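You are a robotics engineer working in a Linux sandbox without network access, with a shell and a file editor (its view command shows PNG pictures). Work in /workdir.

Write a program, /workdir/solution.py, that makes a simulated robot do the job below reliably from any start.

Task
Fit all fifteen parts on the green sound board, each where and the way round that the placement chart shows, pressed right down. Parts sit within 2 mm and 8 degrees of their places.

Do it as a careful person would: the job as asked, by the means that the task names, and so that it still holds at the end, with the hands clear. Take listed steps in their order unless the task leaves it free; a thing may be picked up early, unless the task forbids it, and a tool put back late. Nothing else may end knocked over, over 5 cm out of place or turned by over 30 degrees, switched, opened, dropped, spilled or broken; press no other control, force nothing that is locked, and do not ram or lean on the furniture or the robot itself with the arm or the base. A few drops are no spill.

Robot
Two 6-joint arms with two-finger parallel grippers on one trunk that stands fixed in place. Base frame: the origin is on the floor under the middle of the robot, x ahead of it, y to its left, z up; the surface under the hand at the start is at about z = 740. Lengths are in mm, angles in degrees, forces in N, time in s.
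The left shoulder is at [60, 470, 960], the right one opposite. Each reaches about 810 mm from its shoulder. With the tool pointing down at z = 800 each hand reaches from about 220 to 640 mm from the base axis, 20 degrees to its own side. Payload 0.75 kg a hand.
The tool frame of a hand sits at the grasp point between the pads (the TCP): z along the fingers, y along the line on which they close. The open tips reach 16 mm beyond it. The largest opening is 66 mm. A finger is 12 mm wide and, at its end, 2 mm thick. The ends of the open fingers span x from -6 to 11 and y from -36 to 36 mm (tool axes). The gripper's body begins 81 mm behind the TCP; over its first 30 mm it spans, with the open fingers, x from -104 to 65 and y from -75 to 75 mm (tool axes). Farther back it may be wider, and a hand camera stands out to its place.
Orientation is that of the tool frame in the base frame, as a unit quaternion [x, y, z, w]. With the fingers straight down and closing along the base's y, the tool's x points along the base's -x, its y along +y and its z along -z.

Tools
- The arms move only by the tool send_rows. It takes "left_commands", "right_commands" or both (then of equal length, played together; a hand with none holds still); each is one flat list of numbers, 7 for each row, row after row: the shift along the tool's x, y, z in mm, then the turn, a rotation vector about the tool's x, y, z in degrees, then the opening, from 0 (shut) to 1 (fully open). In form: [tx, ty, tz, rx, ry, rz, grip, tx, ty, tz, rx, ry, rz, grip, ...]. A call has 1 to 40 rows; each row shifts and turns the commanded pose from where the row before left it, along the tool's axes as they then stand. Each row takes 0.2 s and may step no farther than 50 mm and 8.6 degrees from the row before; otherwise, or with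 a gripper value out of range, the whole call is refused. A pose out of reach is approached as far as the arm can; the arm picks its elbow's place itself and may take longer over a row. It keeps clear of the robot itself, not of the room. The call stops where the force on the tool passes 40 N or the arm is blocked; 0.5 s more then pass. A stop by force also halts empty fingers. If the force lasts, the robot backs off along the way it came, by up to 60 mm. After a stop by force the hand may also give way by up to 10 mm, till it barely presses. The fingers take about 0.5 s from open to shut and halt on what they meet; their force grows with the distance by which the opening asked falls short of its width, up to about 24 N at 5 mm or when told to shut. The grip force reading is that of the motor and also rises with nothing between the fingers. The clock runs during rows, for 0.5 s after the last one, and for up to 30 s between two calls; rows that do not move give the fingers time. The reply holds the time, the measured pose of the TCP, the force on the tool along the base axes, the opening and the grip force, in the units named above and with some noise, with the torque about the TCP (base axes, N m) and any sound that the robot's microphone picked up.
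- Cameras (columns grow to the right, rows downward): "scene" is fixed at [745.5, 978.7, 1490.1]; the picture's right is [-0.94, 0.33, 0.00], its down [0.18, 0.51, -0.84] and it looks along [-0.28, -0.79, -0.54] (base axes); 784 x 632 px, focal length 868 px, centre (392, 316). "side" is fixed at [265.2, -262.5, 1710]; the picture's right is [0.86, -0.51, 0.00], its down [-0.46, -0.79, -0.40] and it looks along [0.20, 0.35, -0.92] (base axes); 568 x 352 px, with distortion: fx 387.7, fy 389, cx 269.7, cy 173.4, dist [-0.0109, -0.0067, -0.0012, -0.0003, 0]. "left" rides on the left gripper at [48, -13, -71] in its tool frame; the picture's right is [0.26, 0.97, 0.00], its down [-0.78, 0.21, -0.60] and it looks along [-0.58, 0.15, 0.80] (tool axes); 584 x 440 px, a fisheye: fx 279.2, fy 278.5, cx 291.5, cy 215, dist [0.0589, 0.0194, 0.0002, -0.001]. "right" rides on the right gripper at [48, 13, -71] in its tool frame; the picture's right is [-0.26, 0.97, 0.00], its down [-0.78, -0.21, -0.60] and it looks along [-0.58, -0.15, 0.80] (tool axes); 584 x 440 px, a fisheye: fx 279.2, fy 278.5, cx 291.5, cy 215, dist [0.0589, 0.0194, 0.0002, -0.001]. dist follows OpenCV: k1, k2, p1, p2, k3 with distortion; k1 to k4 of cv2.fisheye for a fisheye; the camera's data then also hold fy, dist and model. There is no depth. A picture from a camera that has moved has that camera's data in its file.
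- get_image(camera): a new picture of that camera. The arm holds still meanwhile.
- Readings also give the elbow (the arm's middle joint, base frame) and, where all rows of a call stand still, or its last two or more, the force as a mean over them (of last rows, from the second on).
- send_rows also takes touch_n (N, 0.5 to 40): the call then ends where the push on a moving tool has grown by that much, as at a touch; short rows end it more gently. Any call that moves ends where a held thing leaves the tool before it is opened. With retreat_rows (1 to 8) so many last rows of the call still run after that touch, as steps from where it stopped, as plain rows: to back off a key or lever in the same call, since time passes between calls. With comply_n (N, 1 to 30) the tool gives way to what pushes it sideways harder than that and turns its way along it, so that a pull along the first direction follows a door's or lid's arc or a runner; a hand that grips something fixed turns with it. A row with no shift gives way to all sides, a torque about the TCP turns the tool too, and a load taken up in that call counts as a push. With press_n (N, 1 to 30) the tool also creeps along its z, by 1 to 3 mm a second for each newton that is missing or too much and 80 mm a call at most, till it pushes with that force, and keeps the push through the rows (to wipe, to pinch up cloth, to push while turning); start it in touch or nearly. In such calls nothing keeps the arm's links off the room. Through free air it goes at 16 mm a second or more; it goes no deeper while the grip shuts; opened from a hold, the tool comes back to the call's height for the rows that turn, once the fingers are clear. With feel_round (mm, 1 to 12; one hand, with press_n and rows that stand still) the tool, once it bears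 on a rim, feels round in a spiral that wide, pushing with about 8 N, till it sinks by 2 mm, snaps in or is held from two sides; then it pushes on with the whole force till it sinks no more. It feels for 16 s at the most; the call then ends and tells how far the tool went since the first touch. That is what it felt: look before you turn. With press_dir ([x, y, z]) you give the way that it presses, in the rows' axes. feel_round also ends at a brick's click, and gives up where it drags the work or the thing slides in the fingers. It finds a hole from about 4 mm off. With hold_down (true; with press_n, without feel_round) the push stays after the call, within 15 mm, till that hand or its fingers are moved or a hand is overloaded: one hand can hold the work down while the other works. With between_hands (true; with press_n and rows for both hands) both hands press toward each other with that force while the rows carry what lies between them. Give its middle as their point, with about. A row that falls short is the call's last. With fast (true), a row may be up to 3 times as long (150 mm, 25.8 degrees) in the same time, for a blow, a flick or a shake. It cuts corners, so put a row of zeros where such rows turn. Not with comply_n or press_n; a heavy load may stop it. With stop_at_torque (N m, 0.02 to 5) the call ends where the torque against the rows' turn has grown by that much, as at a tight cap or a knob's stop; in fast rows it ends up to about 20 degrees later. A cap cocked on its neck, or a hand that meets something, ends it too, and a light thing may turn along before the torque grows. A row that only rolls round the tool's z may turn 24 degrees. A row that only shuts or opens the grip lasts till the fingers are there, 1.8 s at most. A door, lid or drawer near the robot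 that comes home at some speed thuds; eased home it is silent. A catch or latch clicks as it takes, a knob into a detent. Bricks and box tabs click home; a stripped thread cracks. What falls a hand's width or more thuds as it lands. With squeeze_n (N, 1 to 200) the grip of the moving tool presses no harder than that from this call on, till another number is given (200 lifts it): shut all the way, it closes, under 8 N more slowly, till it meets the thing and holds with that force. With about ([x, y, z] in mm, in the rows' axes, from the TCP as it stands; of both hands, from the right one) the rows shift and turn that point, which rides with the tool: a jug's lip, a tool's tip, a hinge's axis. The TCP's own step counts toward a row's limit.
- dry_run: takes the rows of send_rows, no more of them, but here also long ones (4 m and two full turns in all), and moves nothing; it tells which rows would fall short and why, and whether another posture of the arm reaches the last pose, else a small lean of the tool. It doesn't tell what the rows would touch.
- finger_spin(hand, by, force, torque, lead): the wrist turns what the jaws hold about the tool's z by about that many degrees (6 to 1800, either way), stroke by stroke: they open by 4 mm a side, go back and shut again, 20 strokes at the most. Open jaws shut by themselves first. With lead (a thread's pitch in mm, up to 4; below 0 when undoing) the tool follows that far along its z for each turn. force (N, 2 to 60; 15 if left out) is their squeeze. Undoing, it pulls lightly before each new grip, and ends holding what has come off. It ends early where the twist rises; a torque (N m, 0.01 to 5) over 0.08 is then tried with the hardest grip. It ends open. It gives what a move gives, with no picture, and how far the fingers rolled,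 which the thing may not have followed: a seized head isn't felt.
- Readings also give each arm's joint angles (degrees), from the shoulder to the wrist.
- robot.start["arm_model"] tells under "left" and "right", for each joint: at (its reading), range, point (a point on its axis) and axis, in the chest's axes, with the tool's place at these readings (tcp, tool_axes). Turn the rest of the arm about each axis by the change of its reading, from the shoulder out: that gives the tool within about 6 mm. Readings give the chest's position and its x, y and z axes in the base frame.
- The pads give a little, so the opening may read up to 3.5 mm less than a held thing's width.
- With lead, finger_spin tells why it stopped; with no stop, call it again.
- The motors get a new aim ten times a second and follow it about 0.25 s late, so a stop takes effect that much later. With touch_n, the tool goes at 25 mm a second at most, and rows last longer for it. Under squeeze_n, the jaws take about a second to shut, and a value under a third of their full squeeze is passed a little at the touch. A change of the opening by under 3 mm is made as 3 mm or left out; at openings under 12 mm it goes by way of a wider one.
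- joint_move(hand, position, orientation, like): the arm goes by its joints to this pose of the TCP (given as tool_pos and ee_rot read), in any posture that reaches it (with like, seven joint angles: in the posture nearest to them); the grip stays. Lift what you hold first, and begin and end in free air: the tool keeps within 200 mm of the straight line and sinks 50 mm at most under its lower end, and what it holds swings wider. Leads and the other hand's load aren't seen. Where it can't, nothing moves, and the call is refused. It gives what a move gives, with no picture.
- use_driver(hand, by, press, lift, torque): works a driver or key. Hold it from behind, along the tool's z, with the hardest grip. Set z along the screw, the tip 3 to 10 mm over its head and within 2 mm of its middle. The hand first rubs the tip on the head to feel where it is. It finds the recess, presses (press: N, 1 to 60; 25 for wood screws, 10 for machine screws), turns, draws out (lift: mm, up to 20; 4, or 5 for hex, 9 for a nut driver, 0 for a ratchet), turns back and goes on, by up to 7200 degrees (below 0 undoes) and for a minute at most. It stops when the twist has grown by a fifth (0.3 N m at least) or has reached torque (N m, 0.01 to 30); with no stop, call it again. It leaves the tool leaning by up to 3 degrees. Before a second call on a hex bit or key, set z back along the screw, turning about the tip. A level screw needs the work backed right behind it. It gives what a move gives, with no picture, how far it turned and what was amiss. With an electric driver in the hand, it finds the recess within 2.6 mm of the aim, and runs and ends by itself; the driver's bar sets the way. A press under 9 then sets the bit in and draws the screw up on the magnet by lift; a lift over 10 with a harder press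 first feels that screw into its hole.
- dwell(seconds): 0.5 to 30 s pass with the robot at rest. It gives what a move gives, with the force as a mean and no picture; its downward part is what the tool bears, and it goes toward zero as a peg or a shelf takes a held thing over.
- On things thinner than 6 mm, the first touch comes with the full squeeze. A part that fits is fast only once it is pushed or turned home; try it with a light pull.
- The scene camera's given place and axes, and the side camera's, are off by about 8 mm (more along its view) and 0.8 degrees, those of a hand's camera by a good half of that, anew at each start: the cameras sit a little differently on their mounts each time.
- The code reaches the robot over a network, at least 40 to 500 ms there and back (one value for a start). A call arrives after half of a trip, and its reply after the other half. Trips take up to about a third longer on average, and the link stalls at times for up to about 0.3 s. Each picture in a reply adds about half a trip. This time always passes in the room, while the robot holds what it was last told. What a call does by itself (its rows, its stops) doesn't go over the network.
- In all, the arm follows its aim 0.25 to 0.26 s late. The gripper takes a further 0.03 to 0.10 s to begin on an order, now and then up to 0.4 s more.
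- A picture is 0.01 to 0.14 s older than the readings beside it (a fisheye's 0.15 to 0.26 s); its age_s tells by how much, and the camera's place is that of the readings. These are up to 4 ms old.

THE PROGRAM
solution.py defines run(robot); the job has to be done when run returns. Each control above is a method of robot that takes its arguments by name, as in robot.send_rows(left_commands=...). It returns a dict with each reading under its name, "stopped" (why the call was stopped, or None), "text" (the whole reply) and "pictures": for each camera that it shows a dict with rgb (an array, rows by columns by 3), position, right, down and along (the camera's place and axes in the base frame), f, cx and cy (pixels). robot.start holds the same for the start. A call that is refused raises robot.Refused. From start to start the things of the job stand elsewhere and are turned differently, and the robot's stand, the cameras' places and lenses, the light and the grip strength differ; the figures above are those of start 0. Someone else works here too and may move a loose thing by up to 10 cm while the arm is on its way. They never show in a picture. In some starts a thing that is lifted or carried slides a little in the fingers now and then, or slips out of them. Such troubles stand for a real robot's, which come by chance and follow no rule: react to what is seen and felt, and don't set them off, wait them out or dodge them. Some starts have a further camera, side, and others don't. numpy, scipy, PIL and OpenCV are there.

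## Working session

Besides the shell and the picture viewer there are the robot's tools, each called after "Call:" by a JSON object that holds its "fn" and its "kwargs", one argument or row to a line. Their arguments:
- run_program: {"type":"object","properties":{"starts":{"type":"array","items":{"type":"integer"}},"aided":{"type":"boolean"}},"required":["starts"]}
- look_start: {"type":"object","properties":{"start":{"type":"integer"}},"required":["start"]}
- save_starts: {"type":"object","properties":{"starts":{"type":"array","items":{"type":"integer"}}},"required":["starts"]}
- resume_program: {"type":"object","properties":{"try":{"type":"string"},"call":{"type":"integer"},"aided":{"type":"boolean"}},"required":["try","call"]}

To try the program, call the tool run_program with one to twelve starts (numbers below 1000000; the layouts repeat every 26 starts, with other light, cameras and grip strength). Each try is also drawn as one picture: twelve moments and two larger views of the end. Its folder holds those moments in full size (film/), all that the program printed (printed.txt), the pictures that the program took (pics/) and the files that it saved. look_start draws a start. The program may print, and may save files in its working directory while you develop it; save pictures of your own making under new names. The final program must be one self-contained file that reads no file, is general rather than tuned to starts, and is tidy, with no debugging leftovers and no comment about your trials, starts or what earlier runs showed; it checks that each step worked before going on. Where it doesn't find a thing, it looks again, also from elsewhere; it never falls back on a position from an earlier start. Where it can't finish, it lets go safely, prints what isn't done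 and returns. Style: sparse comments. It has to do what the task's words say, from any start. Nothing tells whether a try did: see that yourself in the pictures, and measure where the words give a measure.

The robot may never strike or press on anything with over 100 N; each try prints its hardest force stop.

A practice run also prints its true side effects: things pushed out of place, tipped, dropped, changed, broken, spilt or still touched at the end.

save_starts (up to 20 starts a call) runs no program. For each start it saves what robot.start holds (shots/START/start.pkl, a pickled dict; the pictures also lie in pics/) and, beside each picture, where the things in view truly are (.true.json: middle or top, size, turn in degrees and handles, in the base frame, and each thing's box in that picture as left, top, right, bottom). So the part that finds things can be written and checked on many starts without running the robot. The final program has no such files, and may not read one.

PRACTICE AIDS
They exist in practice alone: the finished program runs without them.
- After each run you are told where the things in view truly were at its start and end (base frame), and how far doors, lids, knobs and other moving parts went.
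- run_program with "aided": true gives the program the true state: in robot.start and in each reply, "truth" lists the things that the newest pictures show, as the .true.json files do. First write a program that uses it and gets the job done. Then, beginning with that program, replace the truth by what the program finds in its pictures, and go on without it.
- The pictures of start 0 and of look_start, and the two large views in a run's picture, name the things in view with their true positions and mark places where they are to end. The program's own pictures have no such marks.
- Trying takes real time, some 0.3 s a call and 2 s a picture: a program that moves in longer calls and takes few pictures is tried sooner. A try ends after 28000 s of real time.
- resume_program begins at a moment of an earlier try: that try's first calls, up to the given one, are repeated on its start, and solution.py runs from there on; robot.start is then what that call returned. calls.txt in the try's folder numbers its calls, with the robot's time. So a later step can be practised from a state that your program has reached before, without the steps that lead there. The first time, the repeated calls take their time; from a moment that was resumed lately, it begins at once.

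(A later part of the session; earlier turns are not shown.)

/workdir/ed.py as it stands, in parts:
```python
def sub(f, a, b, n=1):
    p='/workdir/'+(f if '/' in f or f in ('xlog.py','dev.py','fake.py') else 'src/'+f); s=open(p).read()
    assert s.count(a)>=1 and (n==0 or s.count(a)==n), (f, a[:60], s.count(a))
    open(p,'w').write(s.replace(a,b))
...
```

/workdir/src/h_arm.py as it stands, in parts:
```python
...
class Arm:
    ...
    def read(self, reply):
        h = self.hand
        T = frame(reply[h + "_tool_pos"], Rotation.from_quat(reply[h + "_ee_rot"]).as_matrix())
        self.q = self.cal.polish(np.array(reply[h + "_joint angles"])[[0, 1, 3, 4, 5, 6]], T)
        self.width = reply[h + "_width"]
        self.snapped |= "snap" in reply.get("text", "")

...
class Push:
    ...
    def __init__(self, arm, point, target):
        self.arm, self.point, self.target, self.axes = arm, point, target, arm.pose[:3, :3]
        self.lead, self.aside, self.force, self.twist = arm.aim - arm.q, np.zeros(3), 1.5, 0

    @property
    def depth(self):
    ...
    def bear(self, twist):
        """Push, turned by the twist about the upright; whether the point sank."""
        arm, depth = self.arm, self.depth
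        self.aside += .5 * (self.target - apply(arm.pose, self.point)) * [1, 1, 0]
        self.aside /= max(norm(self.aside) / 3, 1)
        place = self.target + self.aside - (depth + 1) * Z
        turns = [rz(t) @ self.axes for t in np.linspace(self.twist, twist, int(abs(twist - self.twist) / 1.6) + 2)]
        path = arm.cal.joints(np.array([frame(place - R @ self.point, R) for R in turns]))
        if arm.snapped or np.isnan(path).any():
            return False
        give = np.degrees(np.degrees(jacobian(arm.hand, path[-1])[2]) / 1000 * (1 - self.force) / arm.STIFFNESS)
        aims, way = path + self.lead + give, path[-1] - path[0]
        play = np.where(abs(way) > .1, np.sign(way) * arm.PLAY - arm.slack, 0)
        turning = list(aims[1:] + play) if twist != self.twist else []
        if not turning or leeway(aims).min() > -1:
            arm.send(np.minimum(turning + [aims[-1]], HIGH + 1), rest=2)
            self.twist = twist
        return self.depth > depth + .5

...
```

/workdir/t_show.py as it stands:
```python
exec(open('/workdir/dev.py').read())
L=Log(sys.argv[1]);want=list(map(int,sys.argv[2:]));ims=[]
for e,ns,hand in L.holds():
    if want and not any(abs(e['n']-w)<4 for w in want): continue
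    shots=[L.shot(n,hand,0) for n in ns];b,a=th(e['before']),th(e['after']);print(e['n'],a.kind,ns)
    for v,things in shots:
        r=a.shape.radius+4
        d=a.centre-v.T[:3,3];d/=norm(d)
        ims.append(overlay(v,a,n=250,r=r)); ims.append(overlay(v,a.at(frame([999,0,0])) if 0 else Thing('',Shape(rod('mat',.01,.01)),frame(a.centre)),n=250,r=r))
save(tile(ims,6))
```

```bash
cd /workdir && cat src/j_look.py src/f_sight.py
```

```text
# ---------------------------------------------------------------- looking and moving among the things

STANCES = np.array([leaning(a, lean, up) for a in range(0, 360, 15) for lean in range(0, 71, 10) for up in (0, 1)])


def body_points(arm, q):
    """Points on the gripper, the forearm and what is held."""
    T, joints, _ = chain(arm.hand, q + arm.cal.zeros)
    points = (Space.POINTS + arm.opening * Space.SPREAD)[::3]
    points = np.vstack([points, arm.held.hull[::4]]) if arm.held else points
    forearm = np.linspace(joints[2], joints[3], 8)[:, None] + 30 * SLABS
    return apply(arm.cal.base, np.vstack([apply(T, points), *forearm]))


def steepness(sights):
    return -np.arccos(-sights[:, 2]) * 1.5


def novelty(sights, views, target):
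    """How much each line of sight adds to those of the views."""
    earlier = np.array([(target - v.T[:3, 3]) / norm(target - v.T[:3, 3]) for v in views])
    apart = np.arccos(np.clip(sights @ earlier.T, -1, 1)).min(1)
    return 2 * np.minimum(apart, .95) - 4 * np.maximum(sights[:, 2] + .6, 0)


class Bench:
    """The arms, and what is known of the things on the table."""

    def __init__(self, robot):
        self.arms = [Arm(robot, hand) for hand in SIDE]
        self.fixtures, self.loose, self.unknown, self.seated = [], [], [], {}
        self.clutter, self.surveys = relief([]) + 60, 0
        self.board = self.atlas = None
        self.fixed_views = [View(d) for name, d in robot.start["pictures"].items() if name not in SIDE]

    def things(self, without=None):
        return [t for t in self.fixtures + self.loose + list(self.seated.values()) if t is not without]

    def space(self, without=None, besides=()):
        return Space(np.maximum(self.clutter, relief(self.things(without) + self.unknown + list(besides))))

    def other(self, arm):
        return self.arms[arm is self.arms[0]]

    def missing(self):
        wanted = collections.Counter(kind for name, (kind, _, _) in SLOTS.items() if name not in self.seated)
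        return wanted - collections.Counter(part.kind for part in self.loose)

    def travel(self, arm, q, alone=True):
        """Go to these joint angles, with the shoulder raised on the way as far as the things and the other arm ask."""
        other = self.other(arm)
        if alone and not other.parked:
            self.travel(other, other.REST, False)
        if leeway(q) < -2:
            raise Setback(f"out of the {arm.hand} arm's reach")
        space, others, ways = self.space(), cKDTree(body_points(other, other.q)), []
        for lift in (0, 4, 8, 14, 22, 32, 45):
            path = [np.clip(end - lift * np.eye(6)[1], LOW, HIGH) for end in (arm.q, q) if lift] + [q]
            samples = np.vstack([np.linspace(a, b, int(abs(b - a).max() / 4) + 2) for a, b in zip([arm.q] + path, path)])
            points = np.array([body_points(arm, k) for k in samples])
            room = np.minimum(space.over(points, 8), others.query(points, distance_upper_bound=99)[0] - 15).min(1)
            gone, left = (norm(points - points[i], axis=-1).max(1) for i in (0, -1))
            lack = (np.minimum(np.minimum(room[0] + .2 * gone, room[-1] + .2 * left) - 4, 40) - room).max()
            ways.append((lack, path, room.min() > min(room[0], room[-1], 10) - 6))
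            if lack <= 0:
                break
        _, path, safe = min(ways, key=lambda way: way[0])
        if not safe:
            raise Setback(f"no clear way for the {arm.hand} arm")
        arm.follow(path, 36 if arm.held else 48, 4)

    def vantages(self, arm, target, distances):
        """Joint angles from which the hand's camera sees the target, with the lines of sight and the distances."""
        mount = arm.cal.mount
        sights = np.tile(STANCES @ mount[:3, :3] @ [0, -.25, .968], (len(distances), 1))
        distances = np.repeat(distances, len(STANCES))
        poses = np.tile([frame(target - R @ mount[:3, 3], R) for R in STANCES], (len(distances) // len(STANCES), 1, 1))
        poses[:, :3, 3] -= sights * distances[:, None]
        q = arm.cal.joints(poses)
        good = (arm.cal.leeway(q) > 5) & (q[:, 2] > 35) & (q[:, 4] + arm.cal.zeros[4] > 15) & (sights[:, 2] < -.4)
        good[good] = self.space().room(poses[good], WIDEST, 14) > 16
        return q[good], sights[good], distances[good]

    def look_from(self, arm, q):
        arm.opening = WIDEST
        self.travel(arm, q)
        return arm.look()

    def look_at(self, target, distance, merit):
        """A picture of the target from about that distance, along a line of sight of high merit."""
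        options = []
        for arm in self.arms:
            q, sights, far = self.vantages(arm, target, distance * np.array([1, 1.2, 1.5, 2]))
            if len(q):
                ways, back = np.unique(sights.round(1), axis=0, return_inverse=True)
                value = merit(ways / norm(ways, axis=1, keepdims=True))[back.ravel()] - 1.5 * np.log(far)
                value -= abs(q - arm.q).max(1) / 350 + .4 * arm.parked
                options.append((value.max(), arm, q[value.argmax()]))
        if not options:
            raise Setback("a place could not be looked at")
        return self.look_from(*max(options, key=lambda option: option[0])[1:])

    def calibrate(self, arm, board, first):
        """Fit the arm's errors to sightings of the board from varied postures; the board's frame and the sightings."""
        q, sights, far = self.vantages(arm, board[:3, 3], np.arange(140, 340, 20))
        q = q[np.argsort(far / -sights[:, 2])]
        chosen, views = [], []
        for group in (q[abs(q[:, 5]) < 90], q[abs(q[:, 5]) >= 90]):
            near = group[:max(len(group) // 3, 12)]
            picks = list(near[:1])
            while 0 < len(picks) < 4:
                picks.append(near[np.min([norm((near - p) * [2, 1, 1, 1, 2, 1], axis=1) for p in picks], 0).argmax()])
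            chosen += sorted(picks, key=lambda p: p[5])
        for number, q in enumerate(chosen + list(q[1:25:4])):
            if number >= len(chosen) and len(arm.cal.sightings) >= 7:
                break
            view = self.look_from(arm, q)
            found = find_holes(view.at(inverse(board) @ view.T))
            if found:
                if first and not views:
                    board = frame(np.r_[(view.T @ inverse(found[0].T))[:2, 3], BOARD_TOP], board[:3, :3])
                views.append(found[0])
                arm.cal.sightings.append((arm.q, found[0].T))
                arm.cal.fit(board)
        return board, views

    def anchored(self, board):
        """The board's frame, and the arms fitted to it, with the shoulders put back where they belong."""
        left, right = (apply(arm.cal.base, shoulder(arm.hand)) for arm in self.arms)
        chest = frame((left + right) / 2 * [1, 1, 0], rz(heading(left - right) - 90))
        board = frame(shoulder("left") * X) @ inverse(chest) @ board
        for arm in self.arms:
            arm.cal.fit(board)
        return board

    def find_board(self):
        for arm in self.arms:
            self.travel(arm, arm.REST, False)
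        views = self.fixed_views
        for _ in range(3):
            board = max(map(spot_board, views), key=lambda guess: guess[0])[1]
            if board is not None:
                self.clutter = relief([]) + 60 + 200 * (grid(*AREA, 1)[..., 0] > board[0, 3] + 125).astype(np.float32)
                seen = []
                for arm in sorted(self.arms, key=lambda arm: norm(shoulder(arm.hand) - board[:3, 3])):
                    arm.cal = Calibration(arm.hand)
                    board, sightings = self.calibrate(arm, board, not seen)
                    seen += sightings
                if min(len(arm.cal.sightings) for arm in self.arms) >= 4:
                    self.board, self.atlas = self.anchored(board), Atlas(seen)
                    self.fixtures = [Thing("holder", HOLDER, self.board)]
                    return
            views = [self.look_at(np.array([500, y, TABLE]), 350, steepness) for y in (-250, 0, 250)]
        raise Setback("the sound board was not found")

    def inspect(self, place, kinds):
        """Look at the place from close by and several sides; the part that lies there, or None."""
        levels, beside_edge = footing(place, relief(self.fixtures))
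        target, things = np.r_[place[:2], np.mean(levels) + 8], self.things()
        views = [self.look_at(target, 125, steepness)]
        for _ in range(2):
            views.append(self.look_at(target, 125, lambda sights: novelty(sights, views, target)))
        fits = rough_fits(place, levels, beside_edge, views, things, kinds)
        if abs(fits[0][1].centre - place)[:2].max() > 10:
            fits = rough_fits(fits[0][1].centre, levels, beside_edge, views, things, kinds)
        if fits[0][0] <= 0:
            return None
        candidates = [thing for score, thing in fits[:5] if score > .7 * fits[0][0]]
        while True:
            part, _, lead, rival = recognise(candidates, beside_edge, views, things)
            if lead > 600 or len(views) == 5 or part.kind == rival.kind and part.kind in ROUND & EITHER_WAY:
                break
            candidates = [part, rival]
            views.append(self.look_at(part.centre, 125, lambda sights: 2 * telling(part, rival, sights)
                                      + .5 * novelty(sights, views, target)))
        patches = [facing(view, part, things, 5) for view in views]
        part = slide(levelled(part, levels), patches)
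        matches = [match(patch, part) for patch in patches]
        if max(matches) > 1.5 and matches[-1] > -1:
            self.loose.append(part)
            return part
        return None

    def survey(self):
        """Look over the table, keep the parts that still lie where they did, and search for the others."""
        rng = np.random.default_rng(self.surveys)
        way = np.r_[rng.normal(size=2) * .4 * (self.surveys > 0), -1]
        targets = [(-170, -320), (110, -320), (110, -110), (-170, -110), (-170, 110), (110, 110), (110, 320), (-170, 320)]
        views = [self.look_at(np.r_[self.board[:2, 3] + target + rng.normal(size=2) * 25 * (self.surveys > 0), TABLE],
                              280, lambda sights: 3 * sights @ way / norm(way)) for target in targets]
        self.surveys += 1
        self.fixtures[1:] = find_pads(views)
        self.loose = [part for part in self.loose if sum(match(facing(view, part, self.things(part)), part)
                                                         for view in nearest(views, part.centre, 15)[:2]) > 1]
        self.clutter, spots = odd_places(views, self.things())
        self.unknown = [Thing("unknown", LUMP, frame(place)) for mass, place in spots if mass > .45]
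        empty = []
        for mass, place in red_spot(views, self.things()) * self.missing()["voice module"] + spots:
            if not self.missing() or len(empty) == 6:
                break
            if (any(norm((place - t.centre)[:2]) < 16 for t in self.loose + list(self.seated.values()))
                    or any(norm(place - other) < 28 for other in empty)):
                continue
            near = nearest(views, place, 20)[:3]
            if not near or mass < .5 and rough_fits(place, *footing(place, relief(self.fixtures)), near, self.things(),
                                                    self.missing())[0][0] < 50:
                continue
            try:
                if not self.inspect(place, {SLOTS[name][0] for name in SLOTS if name not in self.seated}):
                    empty.append(place)
            except Setback as setback:
                print(setback)
        self.unknown = [t for t in self.unknown if all(norm((t.centre - p.centre)[:2]) > 22 for p in self.loose)]


# ---------------------------------------------------------------- fitting shapes to pictures

class Thing:
    def __init__(self, kind, shape, T):
        self.kind, self.shape, self.T = kind, shape, T

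    @property
    def centre(self):
        return apply(self.T, self.shape.middle)

    @property
    def hull(self):
        return apply(self.T, self.shape.hull)

    def at(self, T):
        return Thing(self.kind, self.shape, T)

    def turned(self, R):
        """Turned in its own axes about the middle of its body."""
        middle = frame([0, 0, self.shape.high[2] / 2])
        return self.at(self.T @ middle @ frame(R=R) @ inverse(middle))

    def moved(self, x):
        """Shifted by x[:3] and turned about its centre by x[3:]."""
        return self.at(nudged(frame(self.centre), x) @ frame(-self.centre) @ self.T)


def likelihood(logs, usual, bright, hue):
    """Log likelihood of a colour, given log(rgb + 12)."""
    usual = np.array(usual, np.float32)
    d, along = logs - np.log(usual + 12), usual / (usual + 12)
    lit = d @ (along / (norm(along) + 1e-6))
    off = (lit / (1.73 * bright)) ** 2 + (np.einsum("...i,...i", d, d) - lit ** 2) / hue ** 2
    return -3.5 * np.log1p(off / 4) - float(np.log(bright * hue * hue))


class Patch:
    """Part of a picture, resampled at the given points, with what is known to lie along each ray."""

    def __init__(self, view, points, things):
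        self.eye, self.rays = view.T[:3, 3], points - view.T[:3, 3]
        self.rgb = view.sample(points) * view.gains
        self.valid, self.ridges = view.sample(points, view.free) > 0, view.sample(points, view.ridges)
        i, j = np.array(points.shape[:2]) // 2
        uv = view.project(points[i:i + 2, j:j + 2])
        self.area = abs(np.linalg.det([uv[1, 0] - uv[0, 0], uv[0, 1] - uv[0, 0]]))
        self.strides, self.view = np.array([points[i + 1, j], points[i, j + 1]]) - points[i, j], view
        self.depth = np.full(points.shape[:2], np.inf)
        self.behind = np.zeros(self.depth.shape, np.int16)
        sight = self.rays[i, j] / norm(self.rays[i, j])
        cone = np.arccos(np.clip((self.rays[::4, ::4] @ sight / norm(self.rays[::4, ::4], axis=-1)).min(), -1, 1))
        for thing in things:
            to = thing.centre - self.eye
            if np.arccos(to @ sight / norm(to) * .9999) > cone + .05 + 1.6 * thing.shape.radius / norm(to):
                continue
            depth, facet = thing.shape.cast(thing.T, self.eye, self.rays)
            self.behind = np.where(depth < self.depth, facet // 8, self.behind)
            self.depth = np.minimum(depth, self.depth)

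    def render(self, thing):
        depth, facet = thing.shape.cast(thing.T, self.eye, self.rays)
        return np.where(depth < self.depth + .01, facet, -1)

    def known(self):
        """How well what is known to be there explains each cell."""
        logs, best = np.log(self.rgb + 12), np.full(self.depth.shape, -99, np.float32)
        for index in np.unique(self.behind):
            name, own = list(COLOURS)[index], self.behind == index
            looks = [COLOURS[c] for c in (name, *MARKINGS.get(name, ()))]
            if name in MARKINGS and (own & self.valid).sum() > 400:
                looks.append((np.median(self.rgb[own & self.valid], 0), .2, .055))
            near = cv2.dilate(own.astype(np.uint8), np.ones((3, 3))) > 0
            best[near] = np.max([best[near]] + [likelihood(logs[near], *look) for look in looks], 0)
        return best

    def evidence(self):
        """For each colour, how much better it explains each cell than what is known to be there."""
        logs = np.log(self.rgb + 12)
        fits = {name: likelihood(logs, *look) for name, look in COLOURS.items()}
        gain = np.array([np.maximum(fits[name], fits[SHEEN.get(name, name)] - .7) for name in COLOURS]) - self.known
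        gain -= np.maximum(gain.max(0) - 6, 0)
        gain = np.maximum(gain, -5)
        metal, pad = map(list(COLOURS).index, ("metal", "pad"))
        gain[metal] = np.clip(36 * self.ridges - 12, -6, 16) * (self.behind != pad)
        return (gain * self.valid * self.area).astype(np.float32)

    def scores(self, shape, frames):
        depth, facet = shape.cast(frames, self.eye, self.rays)
        return (np.take_along_axis(self.evidence, facet // 8, 0) * (depth < self.depth + .01)).sum((1, 2))

    def palette(self, facets):
        """Paint for a rendering: each facet's colour as the picture shows it nearby."""
        pixel = self.area ** -.5
        paints = {}
        for f in np.unique(facets):
            pure = (blur((facets == f).astype(np.float32), pixel) ** 4 * self.valid)[..., None]
            total = blur(np.concatenate([self.rgb * pure, pure], -1), 2.5 * pixel) + 1e-4 * np.dstack(
                [self.rgb, np.ones_like(pure)])
            paints[f] = total[..., :3] / total[..., 3:]

        def paint(facets):
            image = self.rgb.copy()
            for f, colour in paints.items():
                np.copyto(image, colour, where=(facets == f)[..., None])
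            return blur(image, pixel)
        return paint


def facing(view, thing, things, margin=4, coarse=.7):
    """The patch across the line of sight that holds the thing."""
    eye, centre = view.T[:3, 3], thing.centre
    sight = centre - eye
    a = np.cross(sight, [.31, .52, .8])
    axes = np.array([a / norm(a), np.cross(sight, a) / norm(sight) / norm(a)])
    corners = apply(thing.T, thing.shape.corners) - eye
    flat = corners @ axes.T * (sight @ sight / (corners @ sight))[:, None]
    low, high = flat.min(0) - margin, flat.max(0) + margin
    step = max(coarse * norm(sight) / view.f[0], (high - low).max() / 170)
    return Patch(view, centre + grid(low[0], high[0], low[1], high[1], step)[..., :2] @ axes, things)


def rate(patches, things):
    return sum(patch.scores(things[0].shape, np.array([t.T for t in things])) for patch in patches)


def match(patch, thing):
    """The evidence for each pixel of the thing: about 4 where it is there, below 0 where it is not."""
    return rate([patch], [thing])[0] / (((patch.render(thing) >= 0) & patch.valid).sum() * patch.area + 20)


def climb(vary, patches, spread, rounds=8):
    """The thing vary(x) whose colours show best, by a random search that narrows."""
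    rng, mean, spread = np.random.default_rng(0), np.zeros(len(spread)), np.array(spread, float)
    for _ in range(rounds):
        tries = mean + np.vstack([0 * mean, rng.normal(size=(29, len(mean)))]) * spread
        best = tries[np.argsort(-rate(patches, [vary(x) for x in tries]))[:6]]
        spread, mean = .6 * spread + .4 * np.sqrt(((best - mean) ** 2).mean(0)), best.mean(0)
    return vary(mean)


def align(patches, vary, spread, steps, rounds=6):
    """The x for which the thing vary(x) lines up with the pictures' edges.

    Each picture may shift by its own slack and by a drift that all share; each patch keeps its shift.
    """
    n, slopes = len(steps), {}
    drift = np.vstack([np.zeros((n, 3))] + [np.linalg.pinv(p.strides).T @ p.view.drift for p in patches])
    spread = np.r_[spread, [p.view.slack / norm(stride) for p in patches for stride in p.strides]]
    prior = np.linalg.inv(np.diag(spread ** 2) + drift @ drift.T)
    x, steps = np.zeros(len(spread)), np.r_[steps, np.ones(2 * len(patches))]
    for turn_number in range(rounds):
        H, g = prior.copy(), -prior @ x
        for k, patch in enumerate(patches):
            own = np.r_[:n, n + 2 * k, n + 2 * k + 1]

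            def render(dx):
                thing = vary(x[:n] + dx)
                return patch.render(thing.at(shifted(thing.T, x[own[n:]] @ patch.strides)))
            facets, pixel = render(0), patch.area ** -.5
            paint = patch.palette(facets)
            drawn = paint(facets)
            if turn_number % 2 == 0:
                slopes[k] = [(render(d), render(-d)) for d in np.diag(steps[:n])]
            edges = np.array(np.gradient(drawn, axis=(0, 1)))
            J = np.concatenate([[(paint(a) - paint(b)) / (2 * s) for (a, b), s in zip(slopes[k], steps)], -edges])
            miss = blur(patch.rgb, .6 * pixel) - drawn
            contrast = blur((edges * edges).sum((0, 3)), pixel) * pixel ** 2
            weight = patch.valid * patch.area / (30 + contrast + .3 * blur((miss * miss).sum(-1), pixel))
            weighed = (J * weight[..., None]).reshape(n + 2, -1) * .25
            H[np.ix_(own, own)] += weighed @ J.reshape(n + 2, -1).T
            g[own] += weighed @ miss.ravel()
        step = np.clip(1.3 * np.linalg.solve(H, g), -3 * steps, 3 * steps)
        x = x + step
        if abs(step / steps).max() < .08:
            break
    for patch, shift in zip(patches, x[n:].reshape(-1, 2)):
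        patch.shift = shift @ patch.strides
    return x[:n]
```

```bash
cd /workdir && cat src/g_bench.py; cat xlog.py build.py
```

```text
# ---------------------------------------------------------------- what lies on the table

AREA = (220, 800, -680, 560)


def clear_pixels(view, mount, width):
    """Where a hand camera sees past its own fingers."""
    pixels = np.indices(view.free.shape)[::-1, ::4, ::4].transpose(1, 2, 0) + 1.5
    hidden = gripper(width).cast(np.eye(4), mount[:3, 3], view.at(mount).rays(pixels))[1] >= 0
    hidden |= norm(pixels - view.c, axis=-1) > 1.17 * view.f[0]
    hidden = cv2.dilate(hidden.astype(np.uint8), np.ones((3, 3)))
    return view.free & (1 - cv2.resize(hidden, view.free.shape[::-1], interpolation=cv2.INTER_NEAREST))


def cells(points):
    """Indices into a map of the area with one cell a millimetre."""
    i = np.clip(points[..., 0] - AREA[0] + .5, 0, AREA[1] - AREA[0])
    j = np.clip(points[..., 1] - AREA[2] + .5, 0, AREA[3] - AREA[2])
    return i.astype(int), j.astype(int)


def relief(things):
    """Map of the heights of the things' tops."""
    heights = np.full((AREA[1] - AREA[0] + 1, AREA[3] - AREA[2] + 1), TABLE, np.float32)
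    for thing in things:
        corners = apply(thing.T, thing.shape.corners)
        low, high = np.floor(corners.min(0)), np.ceil(corners.max(0))
        points, eye = grid(low[0], high[0], low[1], high[1], 1, TABLE), thing.centre + 3000 * Z
        depth = thing.shape.cast(thing.T, eye, points - eye)[0]
        heights[cells(points)] = np.maximum(heights[cells(points)], eye[2] - depth * (eye[2] - TABLE))
    return heights


def find_pads(views):
    points, votes = grid(*AREA, 3, TABLE + 12), 0
    for view in views:
        r, g, b = (view.sample(points) * view.gains).transpose(2, 0, 1)
        pale = (np.minimum(g, b) > 115) & (r > .75 * g)
        votes = votes + (2. * pale - 1) * view.sample(points, view.free) * 300 / norm(points - view.T[:3, 3], axis=-1)
    offsets, scores = grid(-117, 117, -117, 117, 3), []
    for yaw in range(-90, 90, 3):
        outside = (abs(offsets @ rz(yaw))[..., :2] - PAD.high[:2]).max(-1)
        inner, rim = outside < 0, (outside >= 0) & (outside < 12)
        scores.append(cv2.filter2D(np.tanh(votes), -1, inner / inner.sum() - rim / rim.sum()))
    scores, pads = np.array(scores), []
    while len(pads) < 2 and scores.max() > 1.2:
        k, i, j = np.unravel_index(scores.argmax(), scores.shape)
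        pad = Thing("pad", PAD, frame(points[i, j] - 12 * Z, rz(3 * k - 90)))
        scores[:, norm(points - points[i, j], axis=-1) < 95] = 0
        patches = [facing(v, pad, [], 8) for v in nearest(views, pad.centre, 60)[:4]]
        pads.append(slide(pad, patches, 1.2))
    return pads


def nearest(views, point, radius):
    """The views that show the place, the best first."""
    rated = [(norm(v.T[:3, 3] - point) / (v.sees(point, radius) + .01) ** 2, v) for v in views]
    return [v for rate, v in sorted(rated, key=lambda r: r[0]) if rate < 900]


def slide(thing, patches, step=.4):
    """The thing shifted and turned on the level till it fits the pictures."""
    def vary(x):
        return thing.moved([x[0], x[1], 0, 0, 0, x[2]])
    return vary(align(patches, vary, [4, 4, 8], [step, step, 2], 8))


def strangeness(views, points, things):
    """Positive where the pictures agree that something unknown is at the points; and how well they see there."""
    total, weights = 0, 1e-6
    for view in views:
        patch = Patch(view, points, things)
        weight = patch.valid * (250 / norm(patch.rays, axis=-1)) ** 2
        total, weights = total + weight * np.clip(1.5 - patch.known, -6, 2.5), weights + weight
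    return total / weights, weights


def odd_places(views, things):
    """Guessed heights of the big unknown things, and the small unknown spots with their strength, strongest first."""
    points = grid(*AREA, 2)
    points[..., 2] = relief(things)[::2, ::2] + 6
    odd, weights = strangeness(views, points, things)
    mask = ((odd > 0) | (weights < .2)).astype(np.uint8)
    big = cv2.morphologyEx(cv2.morphologyEx(mask, cv2.MORPH_CLOSE, disc(2)), cv2.MORPH_OPEN, disc(9))
    _, labels, stats, _ = cv2.connectedComponentsWithStats(big)
    big[stats[labels, cv2.CC_STAT_AREA] < 700] = 0
    clutter = TABLE + big * np.minimum(20 + 4.4 * cv2.distanceTransform(big, cv2.DIST_L2, 5), 220)
    mass = blur((mask & (1 - cv2.dilate(big, disc(2)))).astype(np.float32), 3) * np.minimum(weights, 1)
    spots = []
    while mass.max() > .12 and len(spots) < 40:
        spots.append((mass.max(), points[np.unravel_index(mass.argmax(), mass.shape)]))
        mass[norm((points - spots[-1][1])[..., :2], axis=-1) < 20] = 0
    return clutter.repeat(2, 0).repeat(2, 1)[:-1, :-1], spots


def red_spot(views, things):
    """Where on the pads a thin red board shows best."""
    points, red = grid(*AREA, 2, TABLE + 34), 0
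    for view in views:
        logs = np.log(view.sample(points) * view.gains + 12)
        steep = (view.T[2, 3] - points[..., 2]) / norm(view.T[:3, 3] - points, axis=-1)
        red = red + (likelihood(logs, *COLOURS["red"]) > 2) * view.sample(points, view.free) * steep ** 6
    red = blur(red * (abs(relief(things)[::2, ::2] - TABLE - PAD.high[2]) < 1), 4)
    return [(1, points[np.unravel_index(red.argmax(), red.shape)] - 16 * Z)] * int(red.max() > .005)


def relocated(part, view, things):
    """The part where one picture shows it, near where it was thought to be, and how well it matches there."""
    wide = facing(view, part, things, 14, 1.6)
    moved = climb(lambda x: part.moved([x[0], x[1], 0, 0, 0, x[2]]), [wide], [3, 3, 4], 6)
    fits = [slide(start, [facing(view, start, things, 5)]) for start in (part, moved)]
    stays, moves = rate([wide], fits)
    best = fits[int(moves > stays + .06 * abs(stays))]
    return best, match(wide, best)


@functools.cache
def lying(kind, roll):
    """A part's axes on its side, with the face up that a hand leaning toward that azimuth is on."""
    shape = PARTS[kind]
    return max((ry(90 + tilt) @ rz(-roll) for tilt in range(-18, 19)),
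               key=lambda R: ((shape.hull - Z * shape.high[2] / 2) @ R[2]).min())


def resting(kind, R, place):
    """The part with these axes, its body over the place and its lowest point at the place's height."""
    shape = PARTS[kind]
    p = place - R[:, 2] * shape.high[2] / 2
    return Thing(kind, shape, frame([p[0], p[1], place[2] - (shape.hull @ R[2]).min()], R))


def footing(place, heights):
    """The levels on which a part may rest at the place, and whether it may lean on an edge."""
    near, around = (heights[cells(grid(-r, r, -r, r, 4) + place)] for r in (4, 20))
    levels = [level for level in (TABLE, TABLE + PAD.high[2], BOARD_TOP) if (abs(near - level) < 1).any()]
    return levels or [BOARD_TOP], np.ptp(around) > 5


def rough_fits(place, levels, beside_edge, views, things, kinds):
    """The best fit near the place for each way that each kind can rest, the best first."""
    step, reach = 1.5, 7
    points = grid(-33, 33, -33, 33, step) + np.r_[place[:2], np.mean(levels) + 8]
    patches, inner = [Patch(view, points, things) for view in views], len(points) - 2 * reach
    windows = [np.lib.stride_tricks.sliding_window_view(p.evidence, (inner, inner), (1, 2))
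               .reshape(len(COLOURS), -1, inner * inner) for p in patches]
    fits = []
    for kind, level in itertools.product(kinds, levels):
        rolls = range(0, 180 if kind in EITHER_WAY else 360, 45 if kind in ROUND else 90)
        rests = [(lying(kind, roll), 0) for roll in (rolls[:1] if kind in ROUND & EITHER_WAY else rolls)]
        if beside_edge and level == levels[0]:
            rests += [(ry(24) @ R, 0) for R, _ in rests]
        upright = [(np.eye(3), PIN)] if level > TABLE + 5 else [(np.eye(3), 0)] * (kind == "buzzer")
        for R, sunk in rests + [(rx(180), 0)] + upright:
            tries = [resting(kind, rz(yaw) @ R, np.r_[place[:2], level - sunk]) for yaw in range(0, 360, 18)]
            frames, total = np.array([t.T for t in tries]), 0
            for patch, window in zip(patches, windows):
                depth, facet = PARTS[kind].cast(frames, patch.eye, patch.rays[reach:-reach, reach:-reach])
                colours = np.where(patch.eye[2] + depth * patch.rays[0, 0, 2] > level - 1, facet // 8, -1)
                for c in set(PARTS[kind].colours):
                    total = total + (colours == c).reshape(len(tries), -1).astype(np.float32) @ window[c].T
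            k, i, j = np.unravel_index(total.argmax(), (len(tries), 2 * reach + 1, 2 * reach + 1))
            fits.append((total.max(), tries[k].moved([(i - reach) * step, (j - reach) * step, 0, 0, 0, 0])))
    return sorted(fits, key=lambda fit: -fit[0])


def refined(thing, views, things, rounds=7):
    patches = [facing(view, thing, things, 5) for view in views]
    return thing.moved(align(patches, thing.moved, [2, 2, 2, 5, 5, 5], [.4, .4, .4, 2, 2, 2], rounds))


def same_pose(a, b):
    turns = [np.eye(3), rz(180)] if a.kind in EITHER_WAY else [np.eye(3)]
    return a.kind == b.kind and min(norm(turn_of(a.T[:3, :3].T @ b.T[:3, :3] @ R)) for R in turns) < 35


def look_alikes(thing):
    turns = list(Rotation.create_group("O").as_matrix())
    if thing.kind in ROUND:
        turns = [R @ rz(roll) for R in (np.eye(3), rx(180)) for roll in range(0, 360, 12)]
    return [thing.turned(R) for R in turns]


def settle(thing, patches, beside_edge):
    """The thing slid, turned and rolled as its support allows till its colours fit."""
    across = np.cross(Z, thing.T[:3, 2]) * beside_edge

    def vary(x):
        return thing.turned(rz(x[4] * (thing.kind in ROUND))).moved([*x[:3], *(x[3] * Z + x[5] * across)])
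    return climb(vary, patches, [1.5, 1.5, .3 + beside_edge, 8, 20, 6])


def recognise(candidates, beside_edge, views, things):
    """The part that explains the pictures best, its score, and its lead over the next best, which is also given."""
    around = Thing("", Shape(rod("mat", 17, 17)), frame(candidates[0].centre))
    coarse, fine = ([facing(view, around, things, 2, size) for view in views] for size in (2.6, .9))
    climbed = [settle(thing, coarse, beside_edge) for thing in candidates]
    scores = np.array([rate(coarse, [thing])[0] for thing in climbed])
    rated, seen = [], []
    for k in np.argsort(-scores)[:3]:
        if scores[k] >= scores.max() - .15 * abs(scores.max()) and not any(same_pose(climbed[k], t) for t in seen):
            seen.append(refined(climbed[k], views, things))
            alike = [t for t in look_alikes(seen[-1]) if t.hull[:, 2].min() > TABLE - 4] + seen[-1:]
            alike = [alike[i] for i in np.argsort(-rate(coarse, alike))[:12]]
            rated += zip(rate(fine, alike), alike)
    for _ in range(2):
        score, best = max(rated, key=lambda r: r[0])
        rival_score, rival = max([r for r in rated if not same_pose(r[1], best)] + [(0, best)], key=lambda r: r[0])
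        for thing in (best, rival):
            if not any(thing is t for t in seen):
                seen.append(refined(thing, views, things, 4))
                rated = [r for r in rated if r[1] is not thing] + [(rate(fine, seen[-1:])[0], seen[-1])]
    return best, score, score - rival_score, rival


def levelled(part, levels):
    """The part put square on its support, where it nearly is so."""
    roll = heading(-part.T[2, :3])
    roll = round(roll) if part.kind in ROUND else 90 * round(roll / 90)
    up = max((lying(part.kind, roll % 360)[2], Z, -Z), key=lambda up: up @ part.T[2, :3])
    tilt = np.degrees(np.cross(part.T[:3, :3] @ up, Z))
    square = part.moved(np.r_[0, 0, 0, tilt])
    drop = min((square.hull[:, 2].min() - level + sunk for level in levels for sunk in (0, PIN * (up[2] > .99))), key=abs)
    return square.moved([0, 0, -drop, 0, 0, 0]) if norm(tilt) < 7 and abs(drop) < 2.5 else part


def telling(a, b, sights):
    """For each line of sight, how differently the two things look along it."""
    counts = []
    for sight in sights:
        eye, across = a.centre - 150 * sight, np.linalg.svd(sight[None])[2][1:]
        rays = 150 * sight + grid(-18, 18, -18, 18, 1.2)[..., :2] @ across
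        one, other = (t.shape.cast(t.T, eye, rays)[1] // 8 for t in (a, b))
        counts.append((one != other).sum())
    return np.array(counts) / (max(counts) + 1)


# ---------------------------------------------------------------- a part in the hand, in the tool's frame

def squeezed(held, width):
    """The part once the fingers have squared and centred it; they may have passed its pins by."""
    closing = held.T[1, :3]
    normal = np.round(closing / abs(closing).max() * .5001)
    if held.kind in ROUND and not normal[2]:
        normal = np.r_[closing[:2], 0] / norm(closing[:2])
    held = held.moved(np.r_[0, 0, 0, np.degrees(np.cross(held.T[:3, :3] @ normal, Y))])
    across = min(held.hull[:, 1], held.hull[held.shape.hull[:, 2] > -1, 1], key=lambda y: abs(np.ptp(y) - width - 1))
    return held.moved([0, -(across.max() + across.min()) / 2, 0, 0, 0, 0]), np.ptp(across)


def slipped(held, x):
    return held.turned(rz(x[3] * (held.kind in ROUND))).moved([x[0], x[4], x[1], x[5], x[2], x[6]])


def align_held(held, shots):
    """The part lined up with the shots, and patches of them that are put right."""
    patches = [facing(view, held, things, 5) for view, things in shots]
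    x = align(patches, lambda x: slipped(held, x), [2, 2, 5, 10, .25, .7, .7], [.4, .4, 2, 4, .4, 2, 2], 8)
    held = slipped(held, x)
    return held, [facing(view.at(shifted(view.T, -p.shift)), held, things, 5) for (view, things), p in zip(shots, patches)]


def fit_held(held, shots):
    """The part as these views, each with the things round it, show it in the fingers."""
    coarse = [facing(view, held, things, 12, 1.6) for view, things in shots]
    found = climb(lambda x: slipped(held, np.r_[x, 0, 0, 0]), coarse, [2.5, 2.5, 10, 8], 7)
    apart = norm(gap(found.T, held.T) / [1, 1, 1, 4, 4, 4]) > 2
    fits = [align_held(start, shots) for start in [held, found][:1 + apart]]
    scores = np.array([rate(patches, [fit])[0] for fit, patches in fits])
    held, patches = fits[int(scores[-1] > scores[0] + .06 * abs(scores[0]))]
    alike = [t for t in look_alikes(held) if abs(np.ptp(t.hull[:, 1]) - np.ptp(held.hull[:, 1])) < 2.5]
    leads = np.array([rate([patch], alike) - rate([patch], [held]) for patch in patches])
    bonus = [250 * same_pose(t, held) + 60 * np.allclose(t.T, held.T) for t in alike]
    # The hand's own camera looks against the light, so each of the other pictures must agree to a change.
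    best = alike[np.where(leads[1:].min(0) > -150, leads.sum(0) + bonus, -np.inf).argmax()]
    return align_held(best, shots)[0]


# ---- development wrapper
import pickle, time, traceback, os
class Stop(BaseException): pass
LOG = dict(views=[], events=[], states={}, moves=[])
CFG = dict(steps=99, setbacks=8, restore=None, minutes=100)
ST = dict(n=0, t=0, truth=[], t0=time.time(), job=None, steps=0, setbacks=0, pictures=None)
np.set_printoptions(precision=1, suppress=True, linewidth=200)
_print = print
def say(*a):
    with open('log.txt', 'a') as f: _print(f"[{ST['n']} {(time.time() - ST['t0']) / 60:.0f}m]", *a, file=f)
def print(*a): say('!!', *a)
def plain(t): return t and (t.kind, t.T.copy())
def ev(kind, **k): LOG['events'].append(dict(k, what=kind, n=ST['n'], t=ST['t']))
class Spy:
    def __init__(s, r): s.r, s.start, s.Refused = r, r.start, r.Refused
    def send_rows(s, **k):
        ST['n'] += 1; r = s.r.send_rows(**k); ST['t'] = r['time_s']; h = list(k)[0][:-9]
        LOG['moves'].append((ST['n'], h, r['time_s'], r[h + '_tool_pos'], r[h + '_contact_force'], r[h + '_width'], r['stopped'], [l for l in r['text'].split('\n') if 'heard' in l]))
        if 'short' in r['text']: say('short', [l for l in r['text'].split('\n') if 'short' in l])
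        if 'heard' in r['text'] and 'snap' not in r['text']: say('heard', LOG['moves'][-1][-1])
        return r
    def get_image(s, **k):
        ST['n'] += 1; r = s.r.get_image(**k); ST['truth'] = r.get('truth', []); return r
def wrap_(cls, name, after=None, before=None):
    f = getattr(cls, name) if cls else globals()[name]
    def g(*a, **k):
        if before: before(*a, **k)
        r = f(*a, **k)
        if after: after(r, *a, **k)
        return r
    setattr(cls, name, g) if cls else globals().__setitem__(name, g)
def face(t):
    u = t.T[2, :3]; return f'tilt {np.degrees(np.arccos(np.clip(u[2], -1, 1))):.0f} roll {heading(-u):.0f} yaw {heading(t.T[:3, 2] if abs(u[2]) < .8 else t.T[:3, 0]):.0f}'
def state(j):
    return dict(n=ST['n'], board=j.board, marks=(j.atlas.marks, j.atlas.patterns) if not LOG['states'] else None, clutter=j.clutter[::2, ::2].astype(np.float16), order=list(j.order), surveys=j.surveys,
                lists={k: [plain(t) for t in getattr(j, k)] for k in ('fixtures', 'loose', 'unknown')}, seated={k: plain(t) for k, t in j.seated.items()},
                arms=[dict(x=a.cal.x, q=a.q, aim=a.aim, slack=a.slack, opening=a.opening, camera_bias=a.camera_bias, width=a.width) for a in j.arms])
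def thing_(p): return Thing(p[0], dict(PARTS, holder=HOLDER, pad=PAD, unknown=LUMP)[p[0]], p[1])
def restore(j, S, marks):
    j.board, j.order, j.surveys = S['board'], S['order'], max(S['surveys'], 2); j.atlas = Atlas.__new__(Atlas); j.atlas.marks, j.atlas.patterns = marks
    j.clutter = S['clutter'].astype(np.float32).repeat(2, 0).repeat(2, 1)[:-1, :-1]
    for k, l in S['lists'].items(): setattr(j, k, [thing_(p) for p in l])
    j.seated = {k: thing_(p) for k, p in S['seated'].items()}
    for a, d in zip(j.arms, S['arms']): d = dict(d); a.cal.set(d.pop('x')); a.__dict__.update(d)
def on_look(v, arm):
    LOG['views'].append(dict(n=ST['n'], hand=arm.hand, T=v.T, q=arm.q.copy(), width=arm.width, truth=ST['truth'], tools={a.hand: a.pose for a in ST['job'].arms},
                             widths={a.hand: a.width for a in ST['job'].arms}, held={a.hand: plain(a.held) for a in ST['job'].arms}, things=[plain(t) for t in ST['job'].things()]))
wrap_(Arm, 'look', on_look)
wrap_(Bench, '__init__', before=lambda s, r: ST.update(job=s))
wrap_(Bench, 'calibrate', lambda r, s, arm, *a: say('cal', arm.hand, len(r[1]), len(arm.cal.sightings), r[0][:2, 3], abs(arm.cal.misses(r[0])).max(0).round(2).tolist() if r[1] else ''))
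wrap_(None, 'recognise', lambda r, *a: ST.update(rec=(int(r[1]), int(r[2]), r[3].kind, len(a[2]))))
wrap_(None, 'match', lambda r, *a: ST.setdefault('m', []).append(round(float(r), 1)))
def on_inspect(r, s, place, kinds):
    ev('inspect', place=place, part=plain(r))
    if not r or ST['steps'] or ST['rec'][1] < 600 and r.kind not in ROUND & EITHER_WAY: say('inspect', (place - s.board[:3, 3]).round(), r and (r.kind, face(r)), ST.get('rec'), ST.get('m', [])[-3:])
wrap_(Bench, 'inspect', on_inspect, lambda *a: ST.update(rec=None))
wrap_(Bench, 'survey', lambda r, s: say('survey', dict(s.missing()), len(s.fixtures), [(t.centre - s.board[:3, 3])[:2].round().tolist() for t in s.unknown]))
def on_step(s, name, step, part):
    if ST['steps'] >= CFG['steps'] or time.time() - ST['t0'] > 60 * CFG['minutes']: raise Stop
    ST['steps'] += 1; LOG['states'][ST['n']] = state(s); T = part.T @ step.grasp
    ev('step', name=name, part=plain(part), grasp=step.grasp, goal=step.goal, hand=step.arm.hand, last=step.last, opening=step.opening, release=step.release)
    say(name, 'FIT' if step.last else 'via', step.arm.hand, f'cost {step.cost:.1f} lean {np.degrees(np.arccos(-T[2, 2])):.0f} open {step.opening:.0f} at', (part.centre - s.board[:3, 3]).round(), face(part))
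wrap_(Job, 'carry_out', before=on_step)
wrap_(Job, 'pick', lambda r, s, part, step: (ev('picked', origin=r, part=plain(part), held=plain(step.arm.held), width=step.arm.width), CFG.get('verbose') and say(' picked', 'width', step.arm.width, round(np.ptp(step.arm.held.hull[:, 1]), 1), 'off', gap(r, part.T @ step.grasp))))
def on_hold(r, held, shots):
    ev('hold', before=plain(held), after=plain(r), shots=len(shots)); d = np.r_[r.centre - held.centre, gap(r.T, held.T)[3:]]
    if CFG.get('verbose') or abs(d[:3]).max() > 2 or abs(d[3:]).max() > 6: say(' show', d)
wrap_(None, 'fit_held', on_hold)
wrap_(Job, 'confirm', lambda r, s, part, step: (ev('confirm', ok=r, before=ST['was'], after=plain(part)), (CFG.get('verbose') or not r) and say(' confirm', r, gap(part.T, ST['was'][1]), ST['m'][0])), lambda s, part, step: ST.update(was=plain(part), m=[]))
wrap_(Atlas, 'correct', lambda r, s, v: (ev('atlas', before=v.T, after=r.T), CFG.get('verbose') and say(' atlas', gap(r.T, v.T))))
def on_lower(r, arm, point, target):
    ev('lower', left=r, miss=apply(arm.pose, point) - target)
    if r > .8 or CFG.get('verbose') or norm((apply(arm.pose, point) - target)[:2]) > 1: say(' lower', apply(arm.pose, point) - target)
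wrap_(Arm, 'lower', on_lower)
_bear = Push.bear
def bear_(p, twist):
    was = p.arm.snapped; r = _bear(p, twist)
    if not was: p.__dict__.setdefault('out', []).append((p.force, p.twist, *(apply(p.arm.pose, p.point) - p.target), p.arm.width))
    return r
Push.bear = bear_
def on_ease(r, p):
    out = getattr(p, 'out', []); ev('push', out=out, snapped=p.arm.snapped); t = [0] + [o[1] for o in out]
    say(' push' if p.arm.held else ' PRESS', 'SNAP' if p.arm.snapped else 'no', ' '.join((f'({o[1]:g})' if o[1] != a else '') + f'{-o[4]:.1f}' for o, a in zip(out, t)), 'F', out and out[-1][0], 'xy', out and (rz(-heading(p.axes[:, 2])) @ out[-1][2:5])[:2], f'q2 {p.arm.q[1]:.0f}')
wrap_(Push, 'ease', on_ease)
wrap_(Job, 'stands', lambda r, s, name, views: (ev('stands', name=name, ok=r), r or say(' stands', name, r)))
def on_recover(s):
    ST['setbacks'] += 1
    if ST['setbacks'] > CFG['setbacks']: raise Stop
wrap_(Job, 'recover', before=on_recover)
_run = run
def run(robot):
    if CFG['restore']:
        S, marks = pickle.loads(CFG['restore']); ST['n'] = S['n']; robot.start.setdefault('pictures', {})
        for h in SIDE: robot.start['pictures'].setdefault(h, dict(position=[0, 0, 0]))
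        survey, regret = Bench.survey, Job.regret
        Bench.find_board = lambda s: restore(s, S, marks)
        Job.rank = lambda s: 0
    if CFG.get('first'): Job.rank = lambda s: s.order.sort(key=lambda n: (CFG['first'] + [n]).index(n))
    try: _run(Spy(robot))
    except Stop: say('stopped early')
    except Exception: print(traceback.format_exc()[-900:])
    finally:
        j = ST['job']; say('end; seated', len(j.seated)); _print('seated', len(j.seated), 'steps', ST['steps'], 'setbacks', ST['setbacks'], f"{(time.time() - ST['t0']) / 60:.0f} min")
        if j.atlas: LOG['marks'] = (j.atlas.marks, j.atlas.patterns); LOG['states'][ST['n']] = state(j); LOG['cal'] = {a.hand: a.cal.x for a in j.arms}
        pickle.dump(LOG, open('log.pkl', 'wb'))
import sys,glob,pickle,base64
# build.py            -> clean solution.py
# build.py "dict(..)" [try call] [extra.py] -> with the logging wrapper (and a restored state)
s=''.join(open(f).read() for f in sorted(glob.glob('/workdir/src/[a-y]_*.py')))
a=sys.argv[1:];extra=[x for x in a if x.endswith('.py')];a=[x for x in a if x not in extra]
if a:
    s+=open('/workdir/xlog.py').read()+f'CFG.update({a[0]})\n'
    if len(a)>1:
        import zlib
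        L=pickle.load(open(f'/workdir/runs/{a[1]}/log.pkl','rb'));S=dict(L['states'][int(a[2])],marks=None)
        s+=f"import zlib,base64\nCFG['restore']=zlib.decompress(base64.b64decode({base64.b64encode(zlib.compress(pickle.dumps((S,(L['marks'][0],[p.round() for p in L['marks'][1]])))))!r}))\n"
s+=''.join(open(f).read() for f in extra)
open('/workdir/solution.py','w').write(s)
```

```bash
cd /workdir && export OMP_NUM_THREADS=1 && cat > /tmp/e.py <<'EOF'
exec(open('/workdir/ed.py').read())
sub('h_arm.py','''        self.lead, self.aside, self.force, self.twist = arm.aim - arm.q, np.zeros(3), 1.5, 0
''','''        self.lead, self.aside, self.force, self.twist = arm.aim - arm.q, np.zeros(3), 1.5, 0
        self.deepest = self.depth
''')
sub('h_arm.py','''        arm, depth = self.arm, self.depth
        self.aside +=''','''        arm, self.deepest = self.arm, max(self.deepest, self.depth)
        self.aside +=''')
sub('h_arm.py','(depth + 1) * Z\n','(self.deepest + 1) * Z\n')
sub('h_arm.py','return self.depth > depth + .5','return self.depth > self.deepest + .5')
EOF
cat ed.py; python /tmp/e.py; sed -n '/^class Push/,$p' src/h_arm.py | head -30; python t_show.py 037_start46 144 2>&1 | tail -5
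```

```text
def sub(f, a, b, n=1):
    p='/workdir/'+(f if '/' in f or f in ('xlog.py','dev.py','fake.py') else 'src/'+f); s=open(p).read()
    assert s.count(a)>=1 and (n==0 or s.count(a)==n), (f, a[:60], s.count(a))
    open(p,'w').write(s.replace(a,b))
def between(f, start, end, new):
    p='/workdir/'+(f if '/' in f or f in ('xlog.py','dev.py','fake.py') else 'src/'+f); s=open(p).read()
    i=s.index(start); j=s.index(end,i+1) if end else len(s)
    open(p,'w').write(s[:i]+new+s[j:])
class Push:
    """Bears down with a point of an arm's tool, kept over a target, till a snap is heard."""

    def __init__(self, arm, point, target):
        self.arm, self.point, self.target, self.axes = arm, point, target, arm.pose[:3, :3]
        self.lead, self.aside, self.force, self.twist = arm.aim - arm.q, np.zeros(3), 1.5, 0
        self.deepest = self.depth

    @property
    def depth(self):
        return (self.target - apply(self.arm.pose, self.point))[2]

    def bear(self, twist):
        """Push, turned by the twist about the upright; whether the point sank."""
        arm, self.deepest = self.arm, max(self.deepest, self.depth)
        self.aside += .5 * (self.target - apply(arm.pose, self.point)) * [1, 1, 0]
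        self.aside /= max(norm(self.aside) / 3, 1)
        place = self.target + self.aside - (self.deepest + 1) * Z
        turns = [rz(t) @ self.axes for t in np.linspace(self.twist, twist, int(abs(twist - self.twist) / 1.6) + 2)]
        path = arm.cal.joints(np.array([frame(place - R @ self.point, R) for R in turns]))
        if arm.snapped or np.isnan(path).any():
            return False
        give = np.degrees(np.degrees(jacobian(arm.hand, path[-1])[2]) / 1000 * (1 - self.force) / arm.STIFFNESS)
        aims, way = path + self.lead + give, path[-1] - path[0]
        play = np.where(abs(way) > .1, np.sign(way) * arm.PLAY - arm.slack, 0)
        turning = list(aims[1:] + play) if twist != self.twist else []
        if not turning or leeway(aims).min() > -1:
            arm.send(np.minimum(turning + [aims[-1]], HIGH + 1), rest=2)
            self.twist = twist
        return self.depth > self.deepest + .5
144 buzzer [139, 141, 143]
```

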